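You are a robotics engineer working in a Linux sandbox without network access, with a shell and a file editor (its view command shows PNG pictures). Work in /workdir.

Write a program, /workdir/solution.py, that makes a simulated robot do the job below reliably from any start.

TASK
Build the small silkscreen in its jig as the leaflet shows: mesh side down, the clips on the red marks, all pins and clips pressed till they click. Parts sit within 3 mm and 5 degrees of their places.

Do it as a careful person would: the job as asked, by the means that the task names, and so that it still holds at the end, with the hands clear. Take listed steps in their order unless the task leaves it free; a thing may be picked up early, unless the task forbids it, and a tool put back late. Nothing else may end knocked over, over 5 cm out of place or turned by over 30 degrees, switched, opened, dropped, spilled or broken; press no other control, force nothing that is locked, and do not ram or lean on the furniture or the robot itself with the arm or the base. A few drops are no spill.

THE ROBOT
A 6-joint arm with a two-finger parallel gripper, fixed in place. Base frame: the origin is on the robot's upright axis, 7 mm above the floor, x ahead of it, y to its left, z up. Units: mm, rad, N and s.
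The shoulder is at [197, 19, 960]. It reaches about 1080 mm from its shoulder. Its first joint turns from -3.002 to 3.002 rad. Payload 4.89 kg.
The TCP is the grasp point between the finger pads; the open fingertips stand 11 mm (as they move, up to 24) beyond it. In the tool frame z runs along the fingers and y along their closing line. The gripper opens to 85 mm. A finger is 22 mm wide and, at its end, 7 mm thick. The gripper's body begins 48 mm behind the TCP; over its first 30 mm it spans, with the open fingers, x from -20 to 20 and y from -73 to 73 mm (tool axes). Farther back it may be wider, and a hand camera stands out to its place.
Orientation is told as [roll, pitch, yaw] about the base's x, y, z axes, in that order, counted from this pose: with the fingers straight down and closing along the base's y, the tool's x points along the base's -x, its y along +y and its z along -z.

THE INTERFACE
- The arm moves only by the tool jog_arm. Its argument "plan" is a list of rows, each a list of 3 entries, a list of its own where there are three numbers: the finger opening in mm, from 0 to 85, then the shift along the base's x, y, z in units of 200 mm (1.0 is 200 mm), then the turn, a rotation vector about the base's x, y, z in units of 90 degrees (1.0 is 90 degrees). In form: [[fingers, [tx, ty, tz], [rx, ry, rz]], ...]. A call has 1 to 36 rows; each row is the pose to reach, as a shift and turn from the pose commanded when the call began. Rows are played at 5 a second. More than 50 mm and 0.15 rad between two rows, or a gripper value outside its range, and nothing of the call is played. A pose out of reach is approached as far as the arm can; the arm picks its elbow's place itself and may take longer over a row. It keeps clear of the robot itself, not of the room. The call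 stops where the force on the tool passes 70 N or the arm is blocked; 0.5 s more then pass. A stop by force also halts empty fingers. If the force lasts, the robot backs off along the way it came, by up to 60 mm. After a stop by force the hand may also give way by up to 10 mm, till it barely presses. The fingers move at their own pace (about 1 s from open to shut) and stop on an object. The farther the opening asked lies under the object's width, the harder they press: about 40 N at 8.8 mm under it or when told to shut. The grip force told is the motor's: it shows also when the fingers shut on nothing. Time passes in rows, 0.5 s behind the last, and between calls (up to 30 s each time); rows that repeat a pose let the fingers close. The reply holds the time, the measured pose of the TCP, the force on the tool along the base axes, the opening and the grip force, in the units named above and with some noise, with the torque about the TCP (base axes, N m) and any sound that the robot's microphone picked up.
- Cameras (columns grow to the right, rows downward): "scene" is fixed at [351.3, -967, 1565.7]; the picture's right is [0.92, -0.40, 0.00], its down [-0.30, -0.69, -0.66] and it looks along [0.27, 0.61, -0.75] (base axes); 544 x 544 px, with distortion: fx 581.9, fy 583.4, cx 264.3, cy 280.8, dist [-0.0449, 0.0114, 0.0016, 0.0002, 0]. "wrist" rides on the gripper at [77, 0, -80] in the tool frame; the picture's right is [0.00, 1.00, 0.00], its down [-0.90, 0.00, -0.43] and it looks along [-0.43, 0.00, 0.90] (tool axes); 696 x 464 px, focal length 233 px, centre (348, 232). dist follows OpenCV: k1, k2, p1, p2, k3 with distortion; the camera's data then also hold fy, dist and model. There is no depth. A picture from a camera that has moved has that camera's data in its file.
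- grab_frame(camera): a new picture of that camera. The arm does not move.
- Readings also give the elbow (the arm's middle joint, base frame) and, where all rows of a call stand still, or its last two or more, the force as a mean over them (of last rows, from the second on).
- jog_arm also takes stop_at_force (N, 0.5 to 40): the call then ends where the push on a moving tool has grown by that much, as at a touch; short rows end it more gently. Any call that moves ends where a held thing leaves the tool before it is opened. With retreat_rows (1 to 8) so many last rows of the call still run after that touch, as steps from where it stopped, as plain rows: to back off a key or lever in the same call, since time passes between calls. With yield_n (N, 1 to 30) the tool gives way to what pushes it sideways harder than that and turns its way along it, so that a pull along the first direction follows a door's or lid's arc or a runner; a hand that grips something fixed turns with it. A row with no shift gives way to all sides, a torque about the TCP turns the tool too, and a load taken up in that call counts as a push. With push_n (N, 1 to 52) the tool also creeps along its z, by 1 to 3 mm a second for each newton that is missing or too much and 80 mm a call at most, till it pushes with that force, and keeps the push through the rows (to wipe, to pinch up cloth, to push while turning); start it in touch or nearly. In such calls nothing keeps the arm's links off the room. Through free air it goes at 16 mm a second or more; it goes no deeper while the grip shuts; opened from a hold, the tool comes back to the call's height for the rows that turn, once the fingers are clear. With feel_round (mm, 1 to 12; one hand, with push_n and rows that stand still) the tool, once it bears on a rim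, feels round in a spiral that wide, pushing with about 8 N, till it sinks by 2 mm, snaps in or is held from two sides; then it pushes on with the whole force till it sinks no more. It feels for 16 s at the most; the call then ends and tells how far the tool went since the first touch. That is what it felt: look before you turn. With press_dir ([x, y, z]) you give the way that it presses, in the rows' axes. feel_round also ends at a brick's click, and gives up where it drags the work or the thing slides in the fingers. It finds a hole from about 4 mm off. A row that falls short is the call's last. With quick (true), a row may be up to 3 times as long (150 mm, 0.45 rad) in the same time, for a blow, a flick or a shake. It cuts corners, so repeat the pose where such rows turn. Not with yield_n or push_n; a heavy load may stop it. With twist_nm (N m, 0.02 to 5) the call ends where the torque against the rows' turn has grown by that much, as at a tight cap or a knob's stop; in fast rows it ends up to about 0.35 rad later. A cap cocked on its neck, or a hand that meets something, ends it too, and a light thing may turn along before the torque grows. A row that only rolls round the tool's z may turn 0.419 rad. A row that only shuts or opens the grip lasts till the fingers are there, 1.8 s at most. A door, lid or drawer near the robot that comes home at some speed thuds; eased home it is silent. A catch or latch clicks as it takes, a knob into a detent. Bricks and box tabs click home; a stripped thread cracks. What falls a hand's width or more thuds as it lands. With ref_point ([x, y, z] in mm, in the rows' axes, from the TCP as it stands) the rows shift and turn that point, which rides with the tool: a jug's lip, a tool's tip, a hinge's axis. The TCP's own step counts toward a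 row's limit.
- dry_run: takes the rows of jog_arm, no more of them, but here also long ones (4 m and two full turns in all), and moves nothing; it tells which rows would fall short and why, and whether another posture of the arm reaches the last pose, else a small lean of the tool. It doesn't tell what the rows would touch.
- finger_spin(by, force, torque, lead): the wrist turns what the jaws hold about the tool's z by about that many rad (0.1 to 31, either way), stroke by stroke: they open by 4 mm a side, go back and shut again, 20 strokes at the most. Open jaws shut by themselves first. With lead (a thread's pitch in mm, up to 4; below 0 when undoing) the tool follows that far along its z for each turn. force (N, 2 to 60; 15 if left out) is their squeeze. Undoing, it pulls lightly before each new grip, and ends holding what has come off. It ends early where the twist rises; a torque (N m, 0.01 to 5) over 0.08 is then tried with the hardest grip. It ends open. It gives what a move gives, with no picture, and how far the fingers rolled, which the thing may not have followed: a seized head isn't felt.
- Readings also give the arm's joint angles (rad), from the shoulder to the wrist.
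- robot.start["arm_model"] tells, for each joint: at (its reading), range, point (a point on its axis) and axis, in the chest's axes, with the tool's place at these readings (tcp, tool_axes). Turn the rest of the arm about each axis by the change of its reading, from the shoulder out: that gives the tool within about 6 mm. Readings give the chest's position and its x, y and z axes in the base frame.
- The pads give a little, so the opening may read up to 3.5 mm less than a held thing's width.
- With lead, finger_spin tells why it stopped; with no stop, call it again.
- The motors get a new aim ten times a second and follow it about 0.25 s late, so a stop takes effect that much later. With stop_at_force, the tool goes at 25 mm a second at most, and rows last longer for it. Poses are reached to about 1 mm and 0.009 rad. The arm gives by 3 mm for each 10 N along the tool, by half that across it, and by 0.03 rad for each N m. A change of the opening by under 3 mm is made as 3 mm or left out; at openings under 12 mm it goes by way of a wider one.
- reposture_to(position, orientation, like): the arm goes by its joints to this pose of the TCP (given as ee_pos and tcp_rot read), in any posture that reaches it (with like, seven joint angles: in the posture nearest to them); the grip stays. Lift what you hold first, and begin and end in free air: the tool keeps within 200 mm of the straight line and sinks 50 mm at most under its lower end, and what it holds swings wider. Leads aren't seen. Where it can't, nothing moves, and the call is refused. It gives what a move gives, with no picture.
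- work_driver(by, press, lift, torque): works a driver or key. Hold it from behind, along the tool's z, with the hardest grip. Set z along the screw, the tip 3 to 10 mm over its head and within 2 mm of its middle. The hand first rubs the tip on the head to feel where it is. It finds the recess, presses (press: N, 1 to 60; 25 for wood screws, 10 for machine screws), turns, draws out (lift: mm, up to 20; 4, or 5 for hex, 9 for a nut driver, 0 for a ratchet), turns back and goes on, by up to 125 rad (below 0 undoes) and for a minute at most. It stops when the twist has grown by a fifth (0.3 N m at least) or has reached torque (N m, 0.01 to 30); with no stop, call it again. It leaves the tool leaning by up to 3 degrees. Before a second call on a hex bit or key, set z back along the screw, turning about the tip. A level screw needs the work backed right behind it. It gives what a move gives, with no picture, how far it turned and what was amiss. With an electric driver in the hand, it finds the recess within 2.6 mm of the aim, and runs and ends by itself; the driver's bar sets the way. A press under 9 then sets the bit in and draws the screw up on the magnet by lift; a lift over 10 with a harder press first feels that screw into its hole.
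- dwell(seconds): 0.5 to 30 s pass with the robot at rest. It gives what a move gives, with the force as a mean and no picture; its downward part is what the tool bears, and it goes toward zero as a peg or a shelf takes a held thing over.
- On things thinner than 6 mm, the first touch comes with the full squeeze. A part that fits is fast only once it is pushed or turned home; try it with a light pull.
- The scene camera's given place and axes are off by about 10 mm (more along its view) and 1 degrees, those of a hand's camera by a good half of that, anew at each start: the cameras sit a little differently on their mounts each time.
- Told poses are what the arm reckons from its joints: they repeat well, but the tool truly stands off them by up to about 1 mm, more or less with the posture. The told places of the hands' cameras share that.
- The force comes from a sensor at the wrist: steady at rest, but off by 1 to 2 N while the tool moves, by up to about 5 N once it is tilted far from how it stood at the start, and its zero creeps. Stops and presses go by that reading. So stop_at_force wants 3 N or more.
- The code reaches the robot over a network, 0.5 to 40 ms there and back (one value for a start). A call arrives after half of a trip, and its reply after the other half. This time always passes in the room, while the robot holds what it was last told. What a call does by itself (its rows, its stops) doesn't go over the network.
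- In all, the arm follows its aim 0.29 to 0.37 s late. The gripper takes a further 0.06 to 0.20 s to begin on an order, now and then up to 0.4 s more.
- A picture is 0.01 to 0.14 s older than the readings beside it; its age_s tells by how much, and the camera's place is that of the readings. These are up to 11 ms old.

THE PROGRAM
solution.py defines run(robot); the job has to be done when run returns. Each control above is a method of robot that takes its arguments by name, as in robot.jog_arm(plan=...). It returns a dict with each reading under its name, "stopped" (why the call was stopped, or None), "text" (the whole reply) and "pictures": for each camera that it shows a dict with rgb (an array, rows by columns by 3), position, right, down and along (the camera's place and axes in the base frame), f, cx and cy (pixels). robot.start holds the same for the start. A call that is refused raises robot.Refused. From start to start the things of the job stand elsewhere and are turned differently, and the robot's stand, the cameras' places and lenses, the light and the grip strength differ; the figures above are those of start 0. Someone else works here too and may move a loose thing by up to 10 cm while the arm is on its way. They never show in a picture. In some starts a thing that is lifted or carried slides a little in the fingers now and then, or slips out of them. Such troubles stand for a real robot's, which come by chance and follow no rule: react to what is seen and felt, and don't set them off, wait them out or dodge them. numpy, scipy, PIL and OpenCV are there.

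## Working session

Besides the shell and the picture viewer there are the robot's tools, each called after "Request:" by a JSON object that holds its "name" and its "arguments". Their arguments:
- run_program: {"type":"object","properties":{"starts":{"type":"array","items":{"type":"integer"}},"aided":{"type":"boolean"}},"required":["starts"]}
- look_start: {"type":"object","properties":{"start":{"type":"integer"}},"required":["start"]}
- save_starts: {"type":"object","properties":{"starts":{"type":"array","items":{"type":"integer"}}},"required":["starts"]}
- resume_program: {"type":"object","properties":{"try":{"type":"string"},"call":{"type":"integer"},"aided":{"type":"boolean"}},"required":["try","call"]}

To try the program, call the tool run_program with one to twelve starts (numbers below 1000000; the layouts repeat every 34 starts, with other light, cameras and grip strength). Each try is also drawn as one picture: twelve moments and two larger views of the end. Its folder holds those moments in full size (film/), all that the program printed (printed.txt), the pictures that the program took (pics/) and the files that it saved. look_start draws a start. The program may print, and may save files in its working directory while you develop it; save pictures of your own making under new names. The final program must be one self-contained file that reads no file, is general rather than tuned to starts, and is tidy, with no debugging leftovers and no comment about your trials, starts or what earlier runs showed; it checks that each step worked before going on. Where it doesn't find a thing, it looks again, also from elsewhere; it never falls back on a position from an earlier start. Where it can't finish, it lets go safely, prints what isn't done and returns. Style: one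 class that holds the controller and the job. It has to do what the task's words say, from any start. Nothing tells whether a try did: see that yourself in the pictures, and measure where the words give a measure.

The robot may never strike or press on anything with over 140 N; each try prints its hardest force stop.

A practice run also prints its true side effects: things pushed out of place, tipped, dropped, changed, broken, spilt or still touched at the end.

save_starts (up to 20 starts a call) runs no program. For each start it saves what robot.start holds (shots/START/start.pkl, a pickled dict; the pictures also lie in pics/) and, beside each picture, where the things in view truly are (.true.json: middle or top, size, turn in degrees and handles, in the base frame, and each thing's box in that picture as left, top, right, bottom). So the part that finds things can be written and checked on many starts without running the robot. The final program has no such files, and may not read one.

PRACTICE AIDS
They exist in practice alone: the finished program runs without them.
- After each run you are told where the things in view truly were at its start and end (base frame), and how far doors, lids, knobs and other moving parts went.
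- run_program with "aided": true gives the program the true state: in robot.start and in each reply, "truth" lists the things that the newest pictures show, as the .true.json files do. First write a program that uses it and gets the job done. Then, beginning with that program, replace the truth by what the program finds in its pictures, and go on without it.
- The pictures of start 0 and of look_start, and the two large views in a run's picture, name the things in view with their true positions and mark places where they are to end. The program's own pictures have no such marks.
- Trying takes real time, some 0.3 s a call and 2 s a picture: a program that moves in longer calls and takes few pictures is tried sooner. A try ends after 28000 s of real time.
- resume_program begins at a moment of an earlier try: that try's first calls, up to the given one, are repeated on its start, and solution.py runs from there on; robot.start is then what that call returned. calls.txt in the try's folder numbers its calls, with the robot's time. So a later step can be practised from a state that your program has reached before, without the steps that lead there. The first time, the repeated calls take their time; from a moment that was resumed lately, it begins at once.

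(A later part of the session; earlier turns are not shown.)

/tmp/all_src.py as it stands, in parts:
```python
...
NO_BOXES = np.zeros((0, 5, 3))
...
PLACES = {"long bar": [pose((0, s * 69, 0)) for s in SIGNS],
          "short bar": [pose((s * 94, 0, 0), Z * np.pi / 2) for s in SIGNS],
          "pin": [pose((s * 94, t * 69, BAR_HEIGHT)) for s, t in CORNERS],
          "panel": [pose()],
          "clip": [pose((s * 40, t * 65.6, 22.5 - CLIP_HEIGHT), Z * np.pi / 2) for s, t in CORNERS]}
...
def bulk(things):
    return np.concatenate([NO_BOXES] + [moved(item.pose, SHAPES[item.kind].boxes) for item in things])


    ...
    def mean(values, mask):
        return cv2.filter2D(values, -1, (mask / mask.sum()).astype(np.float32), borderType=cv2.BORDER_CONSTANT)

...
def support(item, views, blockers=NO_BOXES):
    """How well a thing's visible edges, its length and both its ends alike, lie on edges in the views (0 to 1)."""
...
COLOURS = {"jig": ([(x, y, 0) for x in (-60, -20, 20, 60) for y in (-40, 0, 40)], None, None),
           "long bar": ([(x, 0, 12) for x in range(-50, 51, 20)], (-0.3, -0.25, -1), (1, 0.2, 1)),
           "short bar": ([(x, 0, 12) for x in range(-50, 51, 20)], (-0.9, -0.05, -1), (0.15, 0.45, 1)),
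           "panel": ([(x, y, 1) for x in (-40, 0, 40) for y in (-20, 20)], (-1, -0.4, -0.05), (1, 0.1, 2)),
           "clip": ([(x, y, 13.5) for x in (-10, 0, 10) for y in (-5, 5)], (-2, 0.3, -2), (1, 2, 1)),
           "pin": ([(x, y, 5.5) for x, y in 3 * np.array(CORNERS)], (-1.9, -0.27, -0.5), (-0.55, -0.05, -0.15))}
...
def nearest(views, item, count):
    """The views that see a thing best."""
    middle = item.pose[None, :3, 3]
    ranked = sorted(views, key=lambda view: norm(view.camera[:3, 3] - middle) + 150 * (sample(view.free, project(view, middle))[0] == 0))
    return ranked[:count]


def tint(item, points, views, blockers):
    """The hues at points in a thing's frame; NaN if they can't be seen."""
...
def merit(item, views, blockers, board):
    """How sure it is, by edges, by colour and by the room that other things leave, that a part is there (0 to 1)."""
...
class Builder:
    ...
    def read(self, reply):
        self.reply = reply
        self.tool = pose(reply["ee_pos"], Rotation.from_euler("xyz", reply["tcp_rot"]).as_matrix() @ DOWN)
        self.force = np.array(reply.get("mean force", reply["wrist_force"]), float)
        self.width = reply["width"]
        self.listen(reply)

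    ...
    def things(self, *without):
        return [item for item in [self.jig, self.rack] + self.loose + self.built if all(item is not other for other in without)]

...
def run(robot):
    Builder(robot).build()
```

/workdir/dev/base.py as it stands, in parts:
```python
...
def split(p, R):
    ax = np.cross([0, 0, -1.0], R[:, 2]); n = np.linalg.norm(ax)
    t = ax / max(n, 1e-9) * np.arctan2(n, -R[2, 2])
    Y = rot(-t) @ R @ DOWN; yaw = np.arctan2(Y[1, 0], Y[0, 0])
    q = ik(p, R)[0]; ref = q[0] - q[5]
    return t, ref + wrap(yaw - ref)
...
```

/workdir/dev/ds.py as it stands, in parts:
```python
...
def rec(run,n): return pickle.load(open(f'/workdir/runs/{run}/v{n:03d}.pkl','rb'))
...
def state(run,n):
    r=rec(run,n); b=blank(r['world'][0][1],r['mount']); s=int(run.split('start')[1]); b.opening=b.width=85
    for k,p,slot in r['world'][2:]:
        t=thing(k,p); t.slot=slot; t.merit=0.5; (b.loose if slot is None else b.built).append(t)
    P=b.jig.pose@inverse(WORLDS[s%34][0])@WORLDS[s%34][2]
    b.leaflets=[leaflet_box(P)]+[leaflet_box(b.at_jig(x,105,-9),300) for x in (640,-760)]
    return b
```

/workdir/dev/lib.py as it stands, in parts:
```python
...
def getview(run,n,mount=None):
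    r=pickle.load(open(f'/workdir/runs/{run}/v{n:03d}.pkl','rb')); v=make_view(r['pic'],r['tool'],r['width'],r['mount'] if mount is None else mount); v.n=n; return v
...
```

View /workdir/view/a.png

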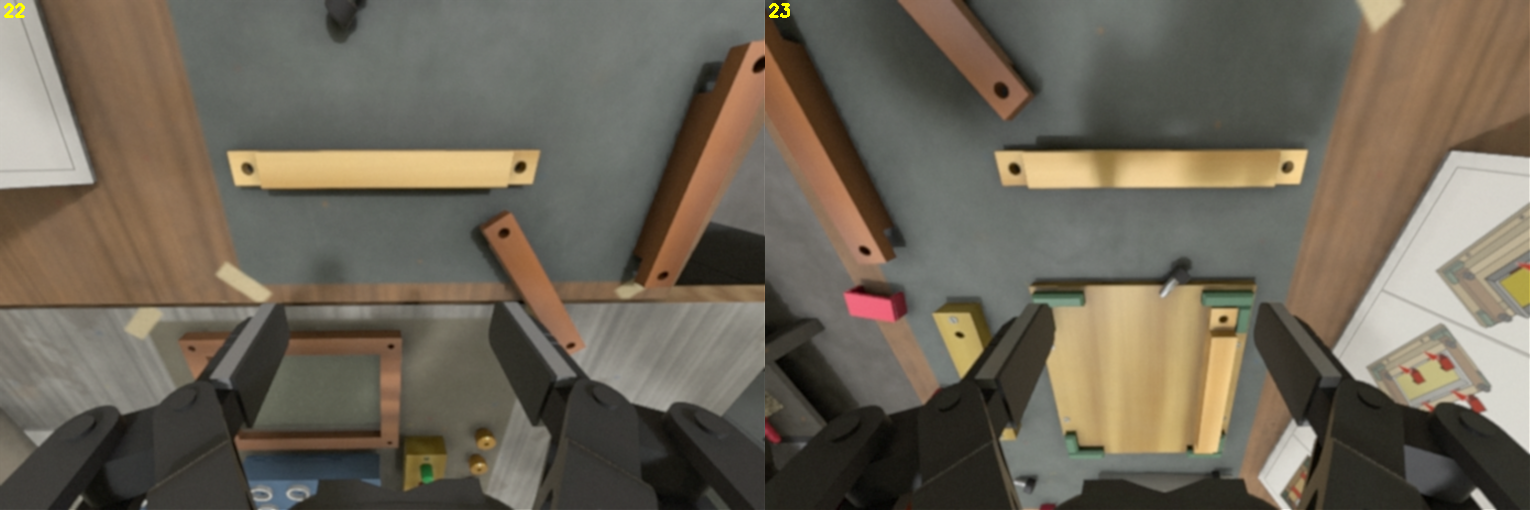

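```bash
cd /workdir && cat > dev/t28.py <<'E'
exec(open('/workdir/dev/ds.py').read())
def job(run):
    b=state(run,16); S=[getview(run,n,b.mount) for n in range(5,16)]; b.board=tint(b.jig,COLOURS['jig'][0],S,NO_BOXES)
    js=support(b.jig,S,bulk(b.loose)); R=[];N=[]
    for n in range(5,16):
        g=np.sqrt(rec(run,n)['pic']['rgb'].astype(np.float32).mean(axis=2)+5)
        def gr(s): 
            h=cv2.GaussianBlur(g,(0,0),s); return np.percentile(np.hypot(cv2.Sobel(h,-1,1,0),cv2.Sobel(h,-1,0,1)),99.7)
        R.append(gr(0.6)/gr(2.0)); N.append(np.median(abs(cv2.Laplacian(g,-1))))
    M={k:np.mean([merit(i,nearest(S,i,4),bulk(b.things(i)),b.board) for i in b.loose if i.kind==k]) for k in PLACES}
    return [int(run.split('start')[1]),js,np.mean(R),np.mean(N),g.mean()]+list(M.values())
with Pool(2) as p: A=np.array(p.map(job,[d.split('/')[-1] for d in glob.glob('/workdir/runs/02[23]_*')]))
np.set_printoptions(precision=2); print(A[A[:,2].argsort()]); print(np.corrcoef(A[:,1:].T)[:4])
E
python dev/t28.py
```

```text
[[53.    0.8   1.66  0.18 11.07  0.69  0.67  0.5   0.62  0.61]
 [56.    0.75  1.67  0.08 11.43  0.68  0.68  0.51  0.59  0.61]
 [61.    0.75  1.68  0.13  9.46  0.64  0.67  0.4   0.61  0.6 ]
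 [64.    0.78  1.7   0.26  9.66  0.65  0.71  0.48  0.63  0.55]
 [12.    0.81  1.73  0.14  9.64  0.68  0.76  0.44  0.69  0.67]
 [52.    0.79  1.78  0.1   9.96  0.72  0.79  0.44  0.65  0.61]
 [58.    0.82  1.85  0.22  9.83  0.75  0.78  0.44  0.67  0.7 ]
 [60.    0.85  1.86  0.12 10.45  0.78  0.76  0.54  0.74  0.72]
 [54.    0.84  1.86  0.12 10.78  0.76  0.8   0.5   0.68  0.66]
 [ 9.    0.83  1.87  0.25  9.37  0.78  0.79  0.54  0.71  0.67]
 [13.    0.81  1.89  0.24  9.39  0.79  0.81  0.57  0.71  0.69]
 [17.    0.84  1.91  0.1   9.36  0.82  0.8   0.53  0.76  0.72]
 [65.    0.87  1.91  0.19  9.74  0.82  0.82  0.55  0.79  0.71]
 [ 6.    0.86  1.95  0.17  9.57  0.87  0.84  0.62  0.8   0.71]
 [14.    0.84  1.97  0.26 10.28  0.83  0.85  0.53  0.79  0.66]
 [ 4.    0.85  1.98  0.12 10.56  0.82  0.84  0.51  0.71  0.66]
 [11.    0.82  2.    0.25 11.02  0.84  0.83  0.57  0.76  0.67]
 [ 3.    0.85  2.01  0.23  9.86  0.79  0.86  0.56  0.83  0.75]
 [55.    0.82  2.01  0.26 11.    0.83  0.8   0.52  0.79  0.68]
 [10.    0.87  2.09  0.28 10.53  0.9   0.87  0.64  0.85  0.78]
 [29.    0.85  2.18  0.14 10.28  0.9   0.91  0.7   0.88  0.75]
 [59.    0.89  2.23  0.16  8.72  0.91  0.88  0.65  0.88  0.77]
 [ 1.    0.85  2.27  0.17 10.03  0.89  0.9   0.69  0.88  0.74]
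 [57.    0.88  2.36  0.14 10.1   0.91  0.84  0.63  0.86  0.74]]
[[ 1.    0.82  0.15 -0.19  0.89  0.82  0.74  0.87  0.85]
 [ 0.82  1.    0.13 -0.13  0.92  0.88  0.84  0.92  0.8 ]
 [ 0.15  0.13  1.   -0.03  0.18  0.2   0.14  0.23  0.12]
 [-0.19 -0.13 -0.03  1.   -0.08 -0.19 -0.06 -0.2  -0.24]]
```

```bash
cd /workdir && wc -l src/*.py && cat src/a_head.py src/b_shapes.py
```

```text
  146 src/a_head.py
  131 src/b_shapes.py
   79 src/c_arm.py
  157 src/d_vision.py
  195 src/e_detect.py
   71 src/f_grasp.py
  112 src/k_motion.py
   91 src/l_look.py
   74 src/m_find.py
  128 src/n_job.py
  296 src/o_job.py
 1480 total
"""Builds the small silkscreen in its jig: long bars, short bars, pins, mesh panel, clips.

Units are mm, rad and N. Poses are 4 x 4 matrices in the robot's base frame. The jig's frame
has its origin in the middle of the board's top, x along the long bars and y away from the robot.
Parts are found and measured by fitting their edges to the hand camera's pictures.
"""
import itertools
from types import SimpleNamespace

import cv2
import numpy as np
from scipy.spatial.transform import Rotation

X, Y, Z = np.eye(3)
SIGNS = (1, -1)
CORNERS = list(itertools.product(SIGNS, SIGNS))
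DOWN = np.diag([-1.0, 1.0, -1.0])
NO_BOXES = np.zeros((0, 5, 3))

BENCH_GUESS = 738.0
BOARD, RACK_HEIGHT, BAR_HEIGHT, CLIP_HEIGHT, HEAD_HEIGHT = 9.0, 16.0, 20.0, 14.7, 11.0
RACK_AT = (-10.0, -165.0)
PAD_GIVE = 0.3
FULL_STRETCH = 806.0
HOVER = 40.0
MOST_STEPS, MOST_SETBACKS = 50, 7
SURVEY = [(-100, 40), (-300, 40), (-200, -95), (-300, -210), (-100, -210), (0, -95),
          (100, -210), (290, -210), (200, -95), (290, 40), (100, 40)]

SMALL = ("pin", "clip")
# How high over its place a part is let go, and how much higher it may stop and still have entered.
LET_GO = {"long bar": 0.0, "short bar": 0.0, "pin": 7.0, "panel": 10.0, "clip": 1.0}
ENTERED = {"long bar": 7.0, "short bar": 7.0, "pin": 8.5, "panel": 4.0, "clip": 5.0}

# The ratings from which a part counts as found, and as worth a closer look.
SURE = {"long bar": 0.55, "short bar": 0.55, "pin": 0.35, "panel": 0.5, "clip": 0.5}
LIKELY = {"long bar": 0.35, "short bar": 0.35, "pin": 0.15, "panel": 0.3, "clip": 0.25}
# Heights over the bench at which a part may come to lie.
LEVELS = (0.0, 5.0, 9.0, 15.0, 20.0, 29.0)


# ---- Poses and boxes ----

def rot(vector):
    return cv2.Rodrigues(np.asarray(vector, float))[0]


def rotvec(matrix):
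    return Rotation.from_matrix(matrix[:3, :3]).as_rotvec()


def pose(position=(0, 0, 0), turn=(0, 0, 0)):
    """A pose from a position and a rotation vector or matrix."""
    out = np.eye(4)
    out[:3, :3] = turn if np.ndim(turn) == 2 else rot(turn)
    out[:3, 3] = position
    return out


def inverse(frame):
    return pose(-frame[:3, :3].T @ frame[:3, 3], frame[:3, :3].T)


def apply(frame, points):
    return np.asarray(points, float) @ frame[:3, :3].T + frame[:3, 3]


def shifted(frame, shift):
    return pose(frame[:3, 3] + shift, frame[:3, :3])


def nudged(frame, twist):
    """The pose shifted by twist[:3] and turned about its own origin by twist[3:]."""
    return pose(frame[:3, 3] + twist[:3], rot(twist[3:]) @ frame[:3, :3])


def difference(frame, reference):
    """The twist that nudges reference into frame."""
    return np.r_[frame[:3, 3] - reference[:3, 3], rotvec(frame @ inverse(reference))]


def heading(frame, axis=0):
    return np.arctan2(frame[1, axis], frame[0, axis])


def wrap(angle):
    return (angle + np.pi) % (2 * np.pi) - np.pi


def unit(vectors):
    return vectors / np.maximum(np.linalg.norm(vectors, axis=-1, keepdims=True), 1e-9)


def norm(vector):
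    return float(np.linalg.norm(vector))


def box(x, y, z):
    """A box from three ranges. Its rows are the three axes, the middle and the half sizes."""
    low, high = np.array([x, y, z], float).T
    return np.vstack([np.eye(3), (low + high) / 2, abs(high - low) / 2])


def beam(start, end, across, half):
    along = unit(end - start)
    return np.array([along, across, np.cross(along, across), (start + end) / 2,
                     [norm(end - start) / 2, half, half]])


def moved(frame, boxes):
    out = np.array(boxes, float)
    out[:, :4] = out[:, :4] @ frame[:3, :3].T
    out[:, 3] += frame[:3, 3]
    return out


def corners_of(boxes, margin=0.0):
    signs = np.array(list(itertools.product(SIGNS, repeat=3)))
    return boxes[:, None, 3] + (signs * (boxes[:, None, 4] + margin)) @ boxes[:, :3]


def gaps(boxes, others, far=30.0):
    """For each box its distance from the nearest of the others; below 0 where they overlap."""
    offset = others[None, :, 3] - boxes[:, None, 3]
    outside = np.maximum(abs(np.einsum("ijk,jak->ija", offset, others[:, :3])) - others[:, 4], 0)
    rough = np.linalg.norm(outside, axis=2) - np.linalg.norm(boxes[:, 4], axis=1)[:, None]
    i, j = np.nonzero(rough < far)
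    out = np.full(len(boxes), far)
    if len(i):
        a, b = boxes[i], others[j]
        mixed = unit(np.cross(a[:, :3, None], b[:, None, :3] + 1e-7)).reshape(-1, 9, 3)
        axes = np.concatenate([a[:, :3], b[:, :3], mixed], axis=1)
        span = sum(abs(axes @ c[:, :3].transpose(0, 2, 1)) @ c[:, 4, :, None] for c in (a, b))
        np.minimum.at(out, i, (abs(axes @ offset[i, j, :, None]) - span).max(axis=(1, 2)))
    return out


def hidden(eye, points, boxes, slack=0.4):
    """Which of the points lie behind or inside one of the boxes, seen from the eye."""
    if len(boxes) == 0 or len(points) == 0:
        return np.zeros(len(points), bool)
    start = np.einsum("bak,bk->ba", boxes[:, :3], eye - boxes[:, 3])
    way = ((points - eye) @ boxes[:, :3].reshape(-1, 3).T).reshape(len(points), -1, 3) + 1e-9
    middle, half = -start / way, (boxes[:, 4] - slack) / abs(way)
    enter, leave = (middle - half).max(axis=2), (middle + half).min(axis=2)
    return ((enter < leave) & (enter < 1) & (enter > 0)).any(axis=1)


# ---- Shapes: boxes for their bulk, and edge samples of (point, tangent, face normal) ----

def line(start, end, normal):
    start, end = np.array(start, float), np.array(end, float)
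    length, along = norm(end - start), unit(end - start)
    count = int(np.clip(length / 3.5, 1, 18))
    steps = np.linspace(2.0, length - 2.0, count) if count > 1 else [length / 2]
    return [(start + step * along, along, normal) for step in steps]


def face(corners, normal):
    return sum((line(a, b, normal) for a, b in zip(corners, corners[1:] + corners[:1])), [])


def rectangle(half_x, half_y, z, normal=Z):
    return face([(half_x, half_y, z), (-half_x, half_y, z), (-half_x, -half_y, z), (half_x, -half_y, z)], normal)


def ring(x, y, z, radius, normal=Z):
    spokes = [rot(Z * angle) @ X for angle in np.arange(12) * np.pi / 6]
    return [((x, y, z) + radius * spoke, np.cross(Z, spoke), normal) for spoke in spokes]


def prism(right_side, half):
    """The edges of a profile in x and z, given by its right side from below, drawn out along y."""
    profile = right_side + [(-x, z) for x, z in right_side[::-1]]
    edges = sum((face([(x, s * half, z) for x, z in profile], s * Y) for s in SIGNS), [])
    for (a, b), (c, d) in zip(profile, profile[1:] + profile[:1]):
        edges += face([(a, half, b), (c, half, d), (c, -half, d), (a, -half, b)], unit(np.array([d - b, 0.0, a - c])))
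    return edges


def shape(boxes, edges):
    return SimpleNamespace(boxes=np.array(boxes), edges=np.array(edges, float))


def jig_shape():
    boxes, edges = [box((-122, 122), (-97, 97), (-BOARD, 0))], rectangle(122, 97, 0)
    for s, t in CORNERS:
        boxes += [box((s * 75.2, s * 117.8), (t * 80.9, t * 92.9), (0, 9)),
                  box((s * 105.8, s * 117.8), (t * 50.4, t * 92.9), (0, 9))]
        edges += ring(s * 55, t * 89, 0.3, 3.7)
        edges += line((s * 75.2, t * 80.9, 0), (s * 105.8, t * 80.9, 0), -t * Y)
        edges += line((s * 105.8, t * 50.4, 0), (s * 105.8, t * 80.9, 0), -s * X)
        edges += line((s * 75.2, t * 80.9, 0), (s * 75.2, t * 92.9, 0), -s * X)
        edges += line((s * 105.8, t * 50.4, 0), (s * 117.8, t * 50.4, 0), -t * Y)
    return shape(boxes, edges)


def rack_shape():
    holes = sum((ring(x, 0, RACK_HEIGHT, 4.1) for x in (-66, -22, 22, 66)), [])
    return shape([box((-90, 90), (-16, 16), (0, RACK_HEIGHT))], rectangle(90, 16, RACK_HEIGHT) + holes)


def bar_shape(length, shoulder, lap):
    """A bar with half laps at both ends; lap is the range of heights that they keep."""
    low, high = (length, shoulder) if lap[0] == 0 else (shoulder, length)
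    edges = prism([(low, 0), (low, 10), (high, 10), (high, BAR_HEIGHT)], 11)
    for s in SIGNS:
        edges += ring(s * (length - 11), 0, lap[0], 4.1, -Z) + ring(s * (length - 11), 0, lap[1], 4.1)
    return shape([box((-shoulder, shoulder), (-11, 11), (0, BAR_HEIGHT)), box((-length, length), (-11, 11), lap)], edges)


def panel_shape():
    boxes = [box((-82.2, 82.2), (-57.2, 57.2), (0, 1.5))]
    edges = rectangle(82.2, 57.2, BAR_HEIGHT) + rectangle(76.1, 51.1, BAR_HEIGHT)
    for s in SIGNS:
        boxes += [box((-82.2, 82.2), (s * 51.1, s * 57.2), (0, BAR_HEIGHT)),
                  box((s * 76.1, s * 82.2), (-57.2, 57.2), (0, BAR_HEIGHT))]
    for (s, t), x in itertools.product(CORNERS, (28, 52)):
        edges += line((s * x, t * 51.1, BAR_HEIGHT), (s * x, t * 57.2, BAR_HEIGHT), Z) * 2
    return shape(boxes, edges)


def clip_shape():
    boxes = [box((-18.1, 18.1), (-12, 12), (12.2, CLIP_HEIGHT))]
    boxes += [box((s * 14.9, s * 18.1), (-12, 12), (0, CLIP_HEIGHT)) for s in SIGNS]
    return shape(boxes, prism([(14.9, 12.2), (14.9, 0), (18.1, 0), (18.1, CLIP_HEIGHT)], 12))


def pin_shape():
    rings = [(z, 8) for z in (11, 8, 5.5, 3, 0)] + [(11, 4)] + [(z, 4) for z in (-3, -6, -9, -12, -15)] + [(-18, 2.3)]
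    return shape([box((-7.5, 7.5), (-7.5, 7.5), (0, HEAD_HEIGHT)), box((-3.5, 3.5), (-3.5, 3.5), (-18, 0))],
                 sum((ring(0, 0, z, radius) for z, radius in rings), []))


def pin_outline(eye):
    """A pin's outline seen from the eye, both in the pin's frame, whose origin is under the head."""
    toward = unit(eye * (1, 1, 0) + 1e-6)
    side, slope = np.cross(Z, toward), eye[2] / (norm(eye[:2]) + 1e-6)
    covered = 6.9 * abs(slope) + (slope > 0)
    edges = []
    for s in SIGNS:
        edges += [(s * 8 * side + z * Z, Z) for z in (1.5, 3.5, 5.5, 7.5, 9.5)]
        edges += [(s * 4 * side - z * Z, Z) for z in np.arange(2.0, 15.0, 2.0) if z > covered or slope < 0]
        edges += [(s * 3.15 * side - 16.5 * Z, unit(s * 1.7 * side + 3 * Z))] if slope < 2 else []
    far = -toward if slope > 0 else toward
    arcs = [(HEAD_HEIGHT, 8, far, np.linspace(-1.25, 1.25, 9)), (0, 8, -far, np.linspace(-1.25, 1.25, 9))]
    for z, radius, middle, angles in arcs + ([(-18, 2.3, -far, (-0.7, 0, 0.7))] if slope < 2 else []):
        for angle in angles:
            spoke = np.cos(angle) * middle + np.sin(angle) * side
            if z != 0 or slope > 0 or abs(angle) > 0.55:
                edges.append((radius * spoke + z * Z, (-spoke[1], spoke[0], 0)))
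    return np.array([(point, tangent, unit(eye)) for point, tangent in edges])


SHAPES = {"jig": jig_shape(), "rack": rack_shape(), "long bar": bar_shape(105, 82.6, (0, 10)),
          "short bar": bar_shape(80, 57.6, (10, 20)), "panel": panel_shape(), "clip": clip_shape(), "pin": pin_shape()}


# The parts' places in the jig's frame, in the leaflet's order.
PLACES = {"long bar": [pose((0, s * 69, 0)) for s in SIGNS],
          "short bar": [pose((s * 94, 0, 0), Z * np.pi / 2) for s in SIGNS],
          "pin": [pose((s * 94, t * 69, BAR_HEIGHT)) for s, t in CORNERS],
          "panel": [pose()],
          "clip": [pose((s * 40, t * 65.6, 22.5 - CLIP_HEIGHT), Z * np.pi / 2) for s, t in CORNERS]}


def thing(kind, place):
    return SimpleNamespace(kind=kind, pose=place, slot=None, askew=False, fetched=0)


def bulk(things):
    return np.concatenate([NO_BOXES] + [moved(item.pose, SHAPES[item.kind].boxes) for item in things])


def leaflet_box(foot, half=212):
    """A leaflet that leans back from the x axis of foot, with its stand behind it."""
    return moved(foot @ pose(turn=-0.44 * X), [box((-half, half), (0, 110), (0, 300))])[0]
```

```bash
cd /workdir && cat src/c_arm.py src/d_vision.py
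```

```text
# ---- The hand and the arm ----

def fingertip(opening):
    """How far the fingertips stand beyond the TCP."""
    return np.sqrt(57.5 ** 2 - (opening / 2 - 5.7) ** 2) - 33


def hand_boxes(opening):
    """The hand in the tool's frame; the first two boxes are the finger pads."""
    tip, y = fingertip(opening), opening / 2
    boxes = [box((-11, 11), (s * y, s * (y + 7.5)), (tip - 38, tip)) for s in SIGNS]
    for s in SIGNS:
        boxes += [box((-9, 9), (s * y, s * (y + 11)), (tip - 38, tip - 9)),
                  box((-9, 9), (s * y, s * (y + 19)), (tip - 45, tip - 18)),
                  box((-14, 14), (s * (y + 2), s * (y + 32)), (tip - 58, tip - 33)),
                  box((-20, 20), (s * (y * 0.5 + 5), s * (y * 0.65 + 46)), (-92, tip - 55)),
                  box((-20, 20), (s * (y * 0.5 + 5), s * (y * 0.3 + 61)), (-92, tip - 68))]
    return np.array(boxes + [box((-38, 38), (-40, 40), (-300, -72)), box((38, 100), (-22, 22), (-112, -70)),
                             box((-70, -38), (-20, 20), (-128, -82))])


def posture(tool):
    """The arm's posture for a tool pose, with the elbow and the wrist up."""
    axis = tool[:3, 2]
    wrist = tool[:3, 3] - 242 * axis - (60, 0, 960)
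    swing = np.arctan2(wrist[1], wrist[0]) - np.arcsin(134 / max(norm(wrist[:2]), 135))
    ahead, left = np.array([[np.cos(swing), np.sin(swing), 0], [-np.sin(swing), np.cos(swing), 0]])
    out = unit(np.cross(axis, left))
    end = wrist - 100 * out
    stretch = np.hypot(end @ ahead, end[2])
    roll = np.arctan2(out @ tool[:3, 1], -out @ tool[:3, 0])
    return SimpleNamespace(swing=swing, roll=roll, stretch=stretch, ahead=ahead, left=left, out=out, end=end,
                           feasible=280 < stretch < FULL_STRETCH and abs(roll) < 2.95 and abs(swing) < 2.9)


def arm_boxes(tool):
    """The wrist joints and the forearm in the base frame."""
    arm = posture(tool)
    spread = np.arccos(np.clip((425 ** 2 + arm.stretch ** 2 - 392 ** 2) / (2 * 425 * arm.stretch), -1, 1))
    rise = np.arctan2(arm.end[2], arm.end @ arm.ahead) + spread
    end = arm.end + (60, 0, 960)
    elbow = 425 * (np.cos(rise) * arm.ahead + np.sin(rise) * Z) + (60, 0, 960)
    return np.array([beam(end - 55 * arm.out, end + 100 * arm.out, arm.left, 38),
                     beam(end - 185 * arm.left, end, arm.out, 42),
                     beam(end - 134 * arm.left, elbow, arm.left, 42)])


def lean_and_yaw(tool):
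    """A tool's lean from straight down as a rotation vector, and its yaw within the wrist's range."""
    axis = np.cross(-Z, tool[:3, 2])
    lean = unit(axis) * np.arctan2(norm(axis), -tool[2, 2])
    arm = posture(tool)
    middle = arm.swing - arm.roll
    return lean, middle + wrap(heading(rot(-lean) @ tool[:3, :3] @ DOWN) - middle)


def tool_pose(position, yaw, lean=(0, 0, 0)):
    """A tool pose; with no lean the fingers point down and the camera lies opposite to yaw."""
    return pose(position, rot(lean) @ rot(Z * yaw) @ DOWN)


def outward(point):
    """The rotation vector that leans a tool's fingers away from the robot by 1 rad."""
    return np.cross(unit((point - 60 * X) * (1, 1, 0)), Z)


def backed(tool, distance):
    """The tool drawn upward along the faces of its pads."""
    return shifted(tool, distance * unit(Z - tool[2, 1] * tool[:3, 1]))


def between(start, goal, step=47.0, turn=0.14):
    """Poses in even steps from start to goal, turning the way that the wrist's range allows."""
    (lean, yaw), (last_lean, last_yaw) = lean_and_yaw(start), lean_and_yaw(goal)
    shift, tilt, spin = goal[:3, 3] - start[:3, 3], last_lean - lean, last_yaw - yaw
    count = int(max(norm(shift) / step, np.hypot(norm(tilt) + 0.6 * abs(spin) * min(norm(tilt), 0.5), spin) / turn)) + 1
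    return [tool_pose(start[:3, 3] + shift * k, yaw + spin * k, lean + tilt * k) for k in np.arange(1, count + 1) / count]


# ---- Pictures ----

MIX = np.array([[0.58, 1.6, 1.0], [0.58, -1.6, 1.0], [0.58, 0.0, -2.0]], np.float32)
UNMIX = np.linalg.inv(MIX)


def make_view(picture, tool=None, opening=0.0, mount=np.eye(4)):
    """A picture with its camera, its colours evened out for edge finding, and where the hand leaves it free."""
    smooth = cv2.GaussianBlur(picture["rgb"].astype(np.float32), (0, 0), 0.6)
    told = pose(picture["position"], np.array([picture["right"], picture["down"], picture["along"]]).T)
    view = SimpleNamespace(rgb=smooth, tones=np.sqrt(smooth + 5) @ MIX, told=told, camera=told @ mount, tool=tool,
                           focal=np.array([picture["f"], picture.get("fy", picture["f"])]), dist=picture.get("dist"),
                           centre=np.array([picture["cx"], picture["cy"]]), free=np.zeros(smooth.shape[:2], np.uint8))
    view.free[3:-3, 3:-3] = 1
    if tool is not None:
        view.free[-45:] = 0
        view.free = uncovered(view, corners_of(moved(tool, hand_boxes(opening)[:-3]), 1.0))
    return view


def uncovered(view, bodies):
    """Where a view is free and none of some bodies, each given by its corners, shows in it."""
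    free = view.free.copy()
    for corners in bodies:
        cv2.fillConvexPoly(free, cv2.convexHull(np.clip(project(view, corners), -3000, 3000).astype(np.int32)), 0)
    return free


def project(view, points):
    local = apply(inverse(view.camera), points)
    flat = local[..., :2] / np.maximum(local[..., 2:], 1.0)
    if view.dist is not None:
        square = np.minimum((flat ** 2).sum(axis=-1, keepdims=True), 1.0)
        flat = flat * (1 + view.dist[0] * square + view.dist[1] * square ** 2)
    return flat * view.focal + view.centre


def sample(image, pixels):
    flat = pixels.reshape(len(pixels), -1, 2).astype(np.float32)
    values = cv2.remap(image, flat, None, cv2.INTER_LINEAR, borderMode=cv2.BORDER_REPLICATE)
    return values.reshape(pixels.shape[:-1] + image.shape[2:])


def rectify(view, image, free, frame, xs, ys):
    """The image as it lies on the x-y plane of a frame, and where on that plane it is free."""
    grid = np.dstack([*np.meshgrid(xs, ys), np.zeros((len(ys), len(xs)))])
    pixels = project(view, apply(frame, grid))
    return sample(image, pixels), sample(free, pixels)


def spot_jig(view, middle, reach, step):
    """The best match, on the level of middle, for four green guides round a plain board."""
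    xs = np.arange(-reach, reach + step, step)
    image, valid = rectify(view, np.log(view.rgb + 8), view.free, pose(middle), xs, xs)
    valid = valid.astype(np.float32)
    green, warm = (image[..., 1] - image[..., 0]) * valid, (image[..., 0] - image[..., 2]) * valid
    grid = np.dstack(np.meshgrid(*[np.arange(-140, 141, step)] * 2))

    def mean(values, mask):
        return cv2.filter2D(values, -1, (mask / mask.sum()).astype(np.float32), borderType=cv2.BORDER_CONSTANT)

    best = (-np.inf, None)
    for angle in np.radians(np.arange(0, 180, step)):
        x, y = np.moveaxis(grid @ rot(Z * angle)[:2, :2], 2, 0)
        guides = (abs(x) < 119) & (abs(y) < 94) & (abs(x) > 75) & (abs(y) > 50) & ((abs(x) > 106) | (abs(y) > 81))
        board = (abs(x) < 100) & (abs(y) < 75)
        level = mean(green, board)
        spread = np.sqrt(np.maximum(mean(green ** 2, board) - level ** 2, 0))
        score = np.min([mean(green, guides & (x * s > 0) & (y * t > 0)) for s, t in CORNERS], axis=0) - level - 2 * spread
        score = np.minimum(score, mean(warm, board) - mean(warm, guides)) * (mean(valid, board | guides) > 0.97)
        row, column = np.unravel_index(score.argmax(), score.shape)
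        if score[row, column] > best[0]:
            place = middle + np.array([xs[column], xs[row], 0])
            outward = (rot(Z * angle) @ Y) @ (place - 60 * X) > 0
            best = (score[row, column], pose(place, Z * (angle if outward else angle - np.pi)))
    return best


def trace(view, item, radius, blockers):
    """Looks within radius pixels of each visible edge sample of a thing for an edge in the picture."""
    eye = view.camera[:3, 3]
    own_eye = apply(inverse(item.pose), eye)
    if item.kind == "pin":
        edges = pin_outline(own_eye)
    else:
        edges = SHAPES[item.kind].edges
        edges = edges[(unit(own_eye - edges[:, 0]) * edges[:, 2]).sum(axis=1) > 0.3]
        blockers = np.concatenate([blockers, bulk([item])])
    if len(edges) < 4:
        return None
    points = apply(item.pose, edges[:, 0])
    keep = (sample(view.free, project(view, points)) > 0) & ((points - eye) @ view.camera[:3, 2] > 30)
    keep[keep] = ~hidden(eye, points[keep], blockers)
    if keep.sum() < 4:
        return None
    edges, points = edges[keep], points[keep]
    pixels = project(view, points)
    along = unit(project(view, points + 0.3 * edges[:, 1] @ item.pose[:3, :3].T) - pixels)
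    across = along[:, ::-1] * (-1, 1)
    offsets = np.arange(-radius - 1.5, radius + 1.51, 0.5)
    spots = pixels[:, None, None] + offsets[:, None, None] * across[:, None, None] \
        + np.array([-1.2, 0, 1.2])[:, None] * along[:, None, None]
    patch = sample(view.tones, spots)
    profile, drift = patch.mean(axis=2), np.linalg.norm(patch[:, 2:-2, 2] - patch[:, 2:-2, 0], axis=2)
    slope, offsets = np.linalg.norm(profile[:, 2:] - profile[:, :-2], axis=2), offsets[2:-2]
    before, middle, after = slope[:, :-2], slope[:, 1:-1], slope[:, 2:]
    peaks = np.where((middle >= before) & (middle >= after), middle, 0)
    pick = np.arange(len(points)), np.argmax(np.sqrt(peaks) * np.exp(-(offsets / radius) ** 2), axis=1)
    bend = np.minimum(before[pick] - 2 * middle[pick] + after[pick], -1e-6)
    miss = offsets[pick[1]] + np.clip(0.25 * (before[pick] - after[pick]) / bend, -0.5, 0.5)
    local = apply(inverse(view.camera), points)
    pull = np.c_[across, -(across * local[:, :2]).sum(axis=1) / local[:, 2]] * view.focal[0] / local[:, 2:]
    straight = peaks[pick] ** 2 / (peaks[pick] ** 2 + drift[pick] ** 2 + 0.01)
    return SimpleNamespace(edges=edges, points=points, local=local, pull=pull, miss=miss, straight=straight,
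                           strength=np.clip(peaks[pick] / 0.5 - 0.4, 0, 1))


def evidence(view, item, radius, blockers):
    """Normal equations of one view for a twist of the thing and a twist of the camera on its mount."""
    seen = trace(view, item, radius, blockers)
    if seen is None:
        return np.zeros((12, 12)), np.zeros(12)
    pull = seen.pull @ view.camera[:3, :3].T
    rows = np.c_[pull, np.cross(seen.points - item.pose[:3, 3], pull), -seen.pull, -np.cross(seen.local, seen.pull)]
    weights = seen.strength / (1 + (seen.miss / (0.3 * radius)) ** 2) / (0.35 * radius) ** 2
    matrix, vector = rows.T @ (rows * weights[:, None]), rows.T @ (weights * seen.miss)
    wobble = np.diag(np.repeat([0.15, 0.0004], 3) ** -2.0)
    share = matrix[:, 6:] @ np.linalg.inv(matrix[6:, 6:] + wobble)
    return matrix - share @ matrix[6:], vector - share @ vector[6:]


def fit(item, views, spread, radii, blockers=NO_BOXES, axes=np.eye(3)):
    """Moves a thing onto its edges in the views. spread: how far it may be off along and about axes."""
    start, frame = item.pose, np.kron(np.eye(2), axes)
    prior = frame @ np.diag(np.asarray(spread, float) ** -2) @ frame.T
    for radius in radii:
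        matrix, vector = map(sum, zip(*[evidence(view, item, radius, blockers) for view in views]))
        item.pose = nudged(item.pose, np.linalg.solve(matrix[:6, :6] + prior, vector[:6] - prior @ difference(item.pose, start)))


def support(item, views, blockers=NO_BOXES):
    """How well a thing's visible edges, its length and both its ends alike, lie on edges in the views (0 to 1)."""
    seen = [found for found in (trace(view, item, 1.5, blockers) for view in views) if found]
    if not seen:
        return 0.0
    edges, strength, miss, straight = (np.concatenate([getattr(found, key) for found in seen])
                                       for key in ("edges", "strength", "miss", "straight"))
    hits = strength * np.exp(-(miss / 0.9) ** 2)
    if item.kind == "pin":
        shaft = edges[:, 0, 2] < -0.1
        shares = [1.3 * (hits * straight)[part].sum() / (part.sum() + 1) for part in (shaft, ~shaft) if part.sum() > 3]
        return float(np.sqrt(shares[0] * shares[-1])) if shares else 0.0
    group = np.sign(edges[:, 0, 0]) * (abs(edges[:, 1, 0]) < 0.99)
    shares = [hits[group == value].mean() for value in np.unique(group) if (group == value).sum() >= 6]
    return float((hits.mean() + min(shares, default=0.0)) / 2)
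```

```bash
cd /workdir && cat src/e_detect.py
```

```text
# ---- Finding parts ----

def resting(kind, turn):
    """A part turned by a rotation vector, standing on the ground with its middle over the origin."""
    points = SHAPES[kind].edges[:, 0] @ rot(turn).T
    low, high = points.min(axis=0), points.max(axis=0)
    return pose(np.r_[-(low + high)[:2] / 2 * (kind != "pin"), -low[2]], turn)


# A lying pin rests on its tip, balances on its head's side, or leans on something.
PIN_TILTS = (1.326, 1.6, 1.86)
PIN_LYING, PIN_STANDING = resting("pin", PIN_TILTS[0] * Y), resting("pin", np.pi * Y)
RESTS = {kind: [resting(kind, np.pi * turn) for turn in (0 * X, X / 2, X, Y / 2)[:count]]
         for kind, count in (("panel", 1), ("long bar", 3), ("short bar", 3), ("clip", 4))}
RESTS["pin"] = [PIN_LYING, PIN_STANDING]

# Where a thing shows its colour, and its bounds of lightness, redness and yellowness against the jig's board.
COLOURS = {"jig": ([(x, y, 0) for x in (-60, -20, 20, 60) for y in (-40, 0, 40)], None, None),
           "long bar": ([(x, 0, 12) for x in range(-50, 51, 20)], (-0.3, -0.25, -1), (1, 0.2, 1)),
           "short bar": ([(x, 0, 12) for x in range(-50, 51, 20)], (-0.9, -0.05, -1), (0.15, 0.45, 1)),
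           "panel": ([(x, y, 1) for x in (-40, 0, 40) for y in (-20, 20)], (-1, -0.4, -0.05), (1, 0.1, 2)),
           "clip": ([(x, y, 13.5) for x in (-10, 0, 10) for y in (-5, 5)], (-2, 0.3, -2), (1, 2, 1)),
           "pin": ([(x, y, 5.5) for x, y in 3 * np.array(CORNERS)], (-1.9, -0.27, -0.5), (-0.55, -0.05, -0.15))}


def plan_maps(views, frame, xs, ys, blockers=NO_BOXES):
    """Edge directions (as doubled angles) and log colours on a level plane, averaged over the views."""
    edges, colours, total, height = 0.0, 0.0, 1e-6, frame[2, 3] + 4
    bodies = [np.maximum(corners, (-np.inf, -np.inf, height)) for corners in corners_of(blockers) if corners[:, 2].max() > height]
    for view in views:
        image, valid = rectify(view, view.tones, uncovered(view, bodies) + np.float32(0.003) * view.free, frame, xs, ys)
        eye = apply(inverse(frame), view.camera[:3, 3])
        square = (xs - eye[0]) ** 2 + (ys[:, None] - eye[1]) ** 2 + eye[2] ** 2
        weight = (cv2.erode(valid, np.ones((3, 3))) * (eye[2] * 250 / square) ** 2.5).astype(np.float32)[..., None]
        right, up = cv2.Sobel(image, -1, 1, 0, scale=0.25), cv2.Sobel(image, -1, 0, 1, scale=0.25)
        xx, xy, yy = ((a * b).sum(axis=2) for a, b in ((right, right), (right, up), (up, up)))
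        edges = edges + weight * np.dstack([xx - yy, 2 * xy]) / (xx + yy + 0.8)[..., None]
        colours = colours + weight * np.log(np.maximum(image @ UNMIX, 3) ** 2)
        total = total + weight
    return SimpleNamespace(edges=cv2.GaussianBlur(edges / (total + 0.01), (0, 0), 0.7), colours=colours / total, xs=xs, ys=ys)


def plan_area(views, middle, reach):
    """A patch of the bench to search in some views, with room for its maps at each height."""
    xs, ys = (np.arange(at - half, at + half, 1.5) for at, half in zip(middle, reach))
    return SimpleNamespace(views=views, xs=xs, ys=ys, maps={})


def spot_leaflet(maps):
    """The best match for the foot of a leaflet, a long step from dark to white."""
    light, step = maps.colours.min(axis=2), maps.xs[1] - maps.xs[0]
    best = (-np.inf, None)
    for angle in range(-30, 31):
        turn = cv2.getRotationMatrix2D((light.shape[1] / 2, light.shape[0] / 2), angle, 1.0)
        level = cv2.blur(cv2.warpAffine(light, turn, light.shape[::-1], borderMode=cv2.BORDER_REPLICATE), (1, 3))
        score = cv2.blur(np.tanh(2 * (level[4:] - level[:-4])), (int(420 / step), 1), borderType=cv2.BORDER_CONSTANT)
        row, column = np.unravel_index(score.argmax(), score.shape)
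        if score[row, column] > best[0]:
            x, y = cv2.invertAffineTransform(turn) @ (column, row + 2, 1) * step + (maps.xs[0], maps.ys[0])
            best = (score[row, column], pose((x, y, 0), Z * np.radians(angle)))
    return best


def stencils(kind):
    """For each way that a part can rest, the edge samples that show from above and the height where they lie."""
    if kind == "pin":
        outlines = [(PIN_LYING, pin_outline(apply(inverse(PIN_LYING), 300 * Z + X)), 7),
                    (PIN_STANDING, np.array(ring(0, 0, 0, 3.5)), 24), (PIN_STANDING, np.array(ring(0, 0, 0, 8)), 7)]
    else:
        outlines, edges = [], SHAPES[kind].edges
        for rest in RESTS[kind]:
            heights = apply(rest, edges[:, 0])[:, 2]
            outlines.append((rest, edges[(edges[:, 2] @ rest[2, :3] > 0.9) & (heights > heights.max() - 1)], heights.max()))
    return [SimpleNamespace(kind=kind, rest=rest, points=apply(rest, edges[:, 0]), tangents=edges[:, 1] @ rest[:3, :3].T, height=height)
            for rest, edges, height in outlines]


def pin_shading(maps, yaw):
    """How much each cell looks like a bright shaft with a dark head lying toward yaw."""
    light, step = maps.colours.mean(axis=2), maps.xs[1] - maps.xs[0]

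    def at(x, y, blur):
        shift = np.c_[np.eye(2), -(rot(Z * yaw) @ (x, y, 0))[:2] / step]
        return cv2.warpAffine(cv2.GaussianBlur(light, (0, 0), blur / step), shift, light.shape[::-1], borderMode=cv2.BORDER_REPLICATE)

    head, shaft = at(6, 0, 2.5), np.minimum(at(-6, 0, 1.2), at(-11, 0, 1.2))
    around = sum(np.clip(at(x, y, 1.5) - head, -0.3, 0.3) for x, y in ((6, 12), (6, -12), (16, 0)))
    return np.clip((shaft - head) / 0.5, 0, 1) * np.clip(0.5 + around / 1.2, 0, 1)


def hues(colours):
    """Lightness, redness and yellowness from log colours."""
    return colours @ np.array([[1 / 3, 1, 0], [1 / 3, -1, 1], [1 / 3, 0, -1]])


def colour_match(kind, relative):
    """How well hues, taken against the board's, suit a kind of part (0.2 to 1)."""
    _, low, high = COLOURS[kind]
    excess = (relative - np.clip(relative, low, high)) / (0.2, 0.07, 0.09)
    return 0.2 + 0.8 * np.nan_to_num(np.exp(-(excess ** 2).sum(axis=-1)))


def candidates(maps, stencil, board):
    """Likely places (x, y, yaw) for a stencil on the maps of a plane, the best first."""
    kind, rest, points, tangents = stencil.kind, stencil.rest, stencil.points, stencil.tangents
    step, reach = maps.xs[1] - maps.xs[0], np.linalg.norm(points[:, :2], axis=1).max()
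    half = int(reach / step) + 2
    padded = cv2.copyMakeBorder(maps.edges, half, half, half, half, cv2.BORDER_CONSTANT)
    period = np.pi if abs(rest[2, 2]) > 0.9 else 2 * np.pi
    best, best_yaw = np.zeros((2,) + maps.edges.shape[:2], np.float32)
    for yaw in np.linspace(0, period, int(period * reach / 3.6), endpoint=False):
        cells = np.round(points @ rot(Z * yaw).T / step).astype(int) + half
        doubled = 2 * (np.arctan2(tangents[:, 1], tangents[:, 0]) + yaw)
        kernel = np.zeros((2 * half + 1, 2 * half + 1, 2), np.float32)
        np.add.at(kernel, (cells[:, 1], cells[:, 0]), -np.c_[np.cos(doubled), np.sin(doubled)] / len(points))
        score = cv2.matchTemplate(padded, kernel, cv2.TM_CCORR) * (pin_shading(maps, yaw) if rest is PIN_LYING else 1)
        best_yaw[score > best] = yaw
        best = np.maximum(best, score)
    found = []
    for row, column in zip(*np.nonzero((best >= cv2.dilate(best, np.ones((9, 9)))) & (best > 0.05))):
        x, y, yaw = maps.xs[column], maps.ys[row], float(best_yaw[row, column])
        cells = apply(pose(turn=Z * yaw) @ rest, COLOURS[kind][0])[:, :2] / step + (column, row)
        found.append((best[row, column] * colour_match(kind, hues(sample(maps.colours, cells)) - board).mean(), x, y, yaw))
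    return [entry[1:] for entry in sorted(found, reverse=True)]


def nearest(views, item, count):
    """The views that see a thing best."""
    middle = item.pose[None, :3, 3]
    ranked = sorted(views, key=lambda view: norm(view.camera[:3, 3] - middle) + 150 * (sample(view.free, project(view, middle))[0] == 0))
    return ranked[:count]


def tint(item, points, views, blockers):
    """The hues at points in a thing's frame; NaN if they can't be seen."""
    points, found = apply(item.pose, points), []
    for view in views:
        pixels = project(view, points)
        seen = (sample(view.free, pixels) > 0) & ~hidden(view.camera[:3, 3], points, blockers)
        found += list(np.log(sample(view.rgb, pixels)[seen] + 5))
    return hues(np.median(found, axis=0)) if found else np.full(3, np.nan)


def in_hole(item):
    """Whether this is a pin with its head up, as it can only stand in a hole."""
    return item.kind == "pin" and item.pose[2, 2] > 0.9


def merit(item, views, blockers, board):
    """How sure it is, by edges, by colour and by the room that other things leave, that a part is there (0 to 1)."""
    colour = tint(item, COLOURS[item.kind][0], views, blockers)
    sure = support(item, views, blockers) * colour_match(item.kind, colour - board)
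    if in_hole(item):
        return float(sure)
    if item.kind == "pin":
        shine = tint(item, [(0, 0, z) for z in (-7, -10, -13)], views, blockers)[0] - colour[0]
        sure *= np.clip(np.nan_to_num(shine) / 0.45, 0.3, 1)
    return float(sure * np.clip((gaps(bulk([item]), blockers).min() + 6) / 3.5, 0, 1))


def tilted(pin, tilt):
    """A lying pin's pose with its head where it is, at another tilt."""
    out = pose(turn=Z * heading(pin, 2)) @ resting("pin", tilt * Y)
    ground = apply(pin, SHAPES["pin"].edges[:, 0])[:, 2].min()
    return shifted(out, (apply(pin, 5.5 * Z) - apply(out, 5.5 * Z)) * (1, 1, 0) + ground * Z)


def variants(item):
    """A part's pose and the poses that it is easily mistaken for."""
    if item.kind == "pin":
        return [tilted(item.pose, tilt) for tilt in PIN_TILTS] if abs(item.pose[2, 2]) < 0.7 else [item.pose]
    poses = [item.pose]
    if item.kind != "panel":
        poses.append(item.pose @ pose(SHAPES[item.kind].edges[:, 0, 2].max() * Z, np.pi * X))
    if item.askew and item.kind.endswith("bar"):
        poses += [shifted(poses[1], s * 10 * Z) for s in SIGNS]
        poses += [nudged(item.pose, np.r_[0, 0, 0, s * 0.1 * np.cross(Z, item.pose[:3, 0])]) for s in SIGNS]
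    return poses


def settle(item, views, blockers, board, slack):
    """Fits a part that lies flat or askew to the views, from each of its variants, and rates it."""
    lying = item.kind == "pin" and abs(item.pose[2, 2]) < 0.7
    tries = [thing(item.kind, start) for start in variants(item)]
    for other in tries:
        tilt = 0.15 if item.askew else 0.06 if lying else 0.01
        radii = [radius for radius in (9, 7, 5, 4, 3, 3, 2, 2, 1.5) if radius <= slack + 1 + 3 * item.askew]
        fit(other, views, (slack, slack, 4.0 if item.askew else 0.5, tilt, tilt, 0.2), radii, blockers)
        if lying:
            other.pose = pose(other.pose[:3, 3], Z * heading(other.pose, 2)) @ pose(turn=np.arccos(other.pose[2, 2]) * Y)
        other.merit = merit(other, views, blockers, board)
    best = max(tries, key=lambda other: other.merit)
    item.pose, item.merit = best.pose, best.merit
```

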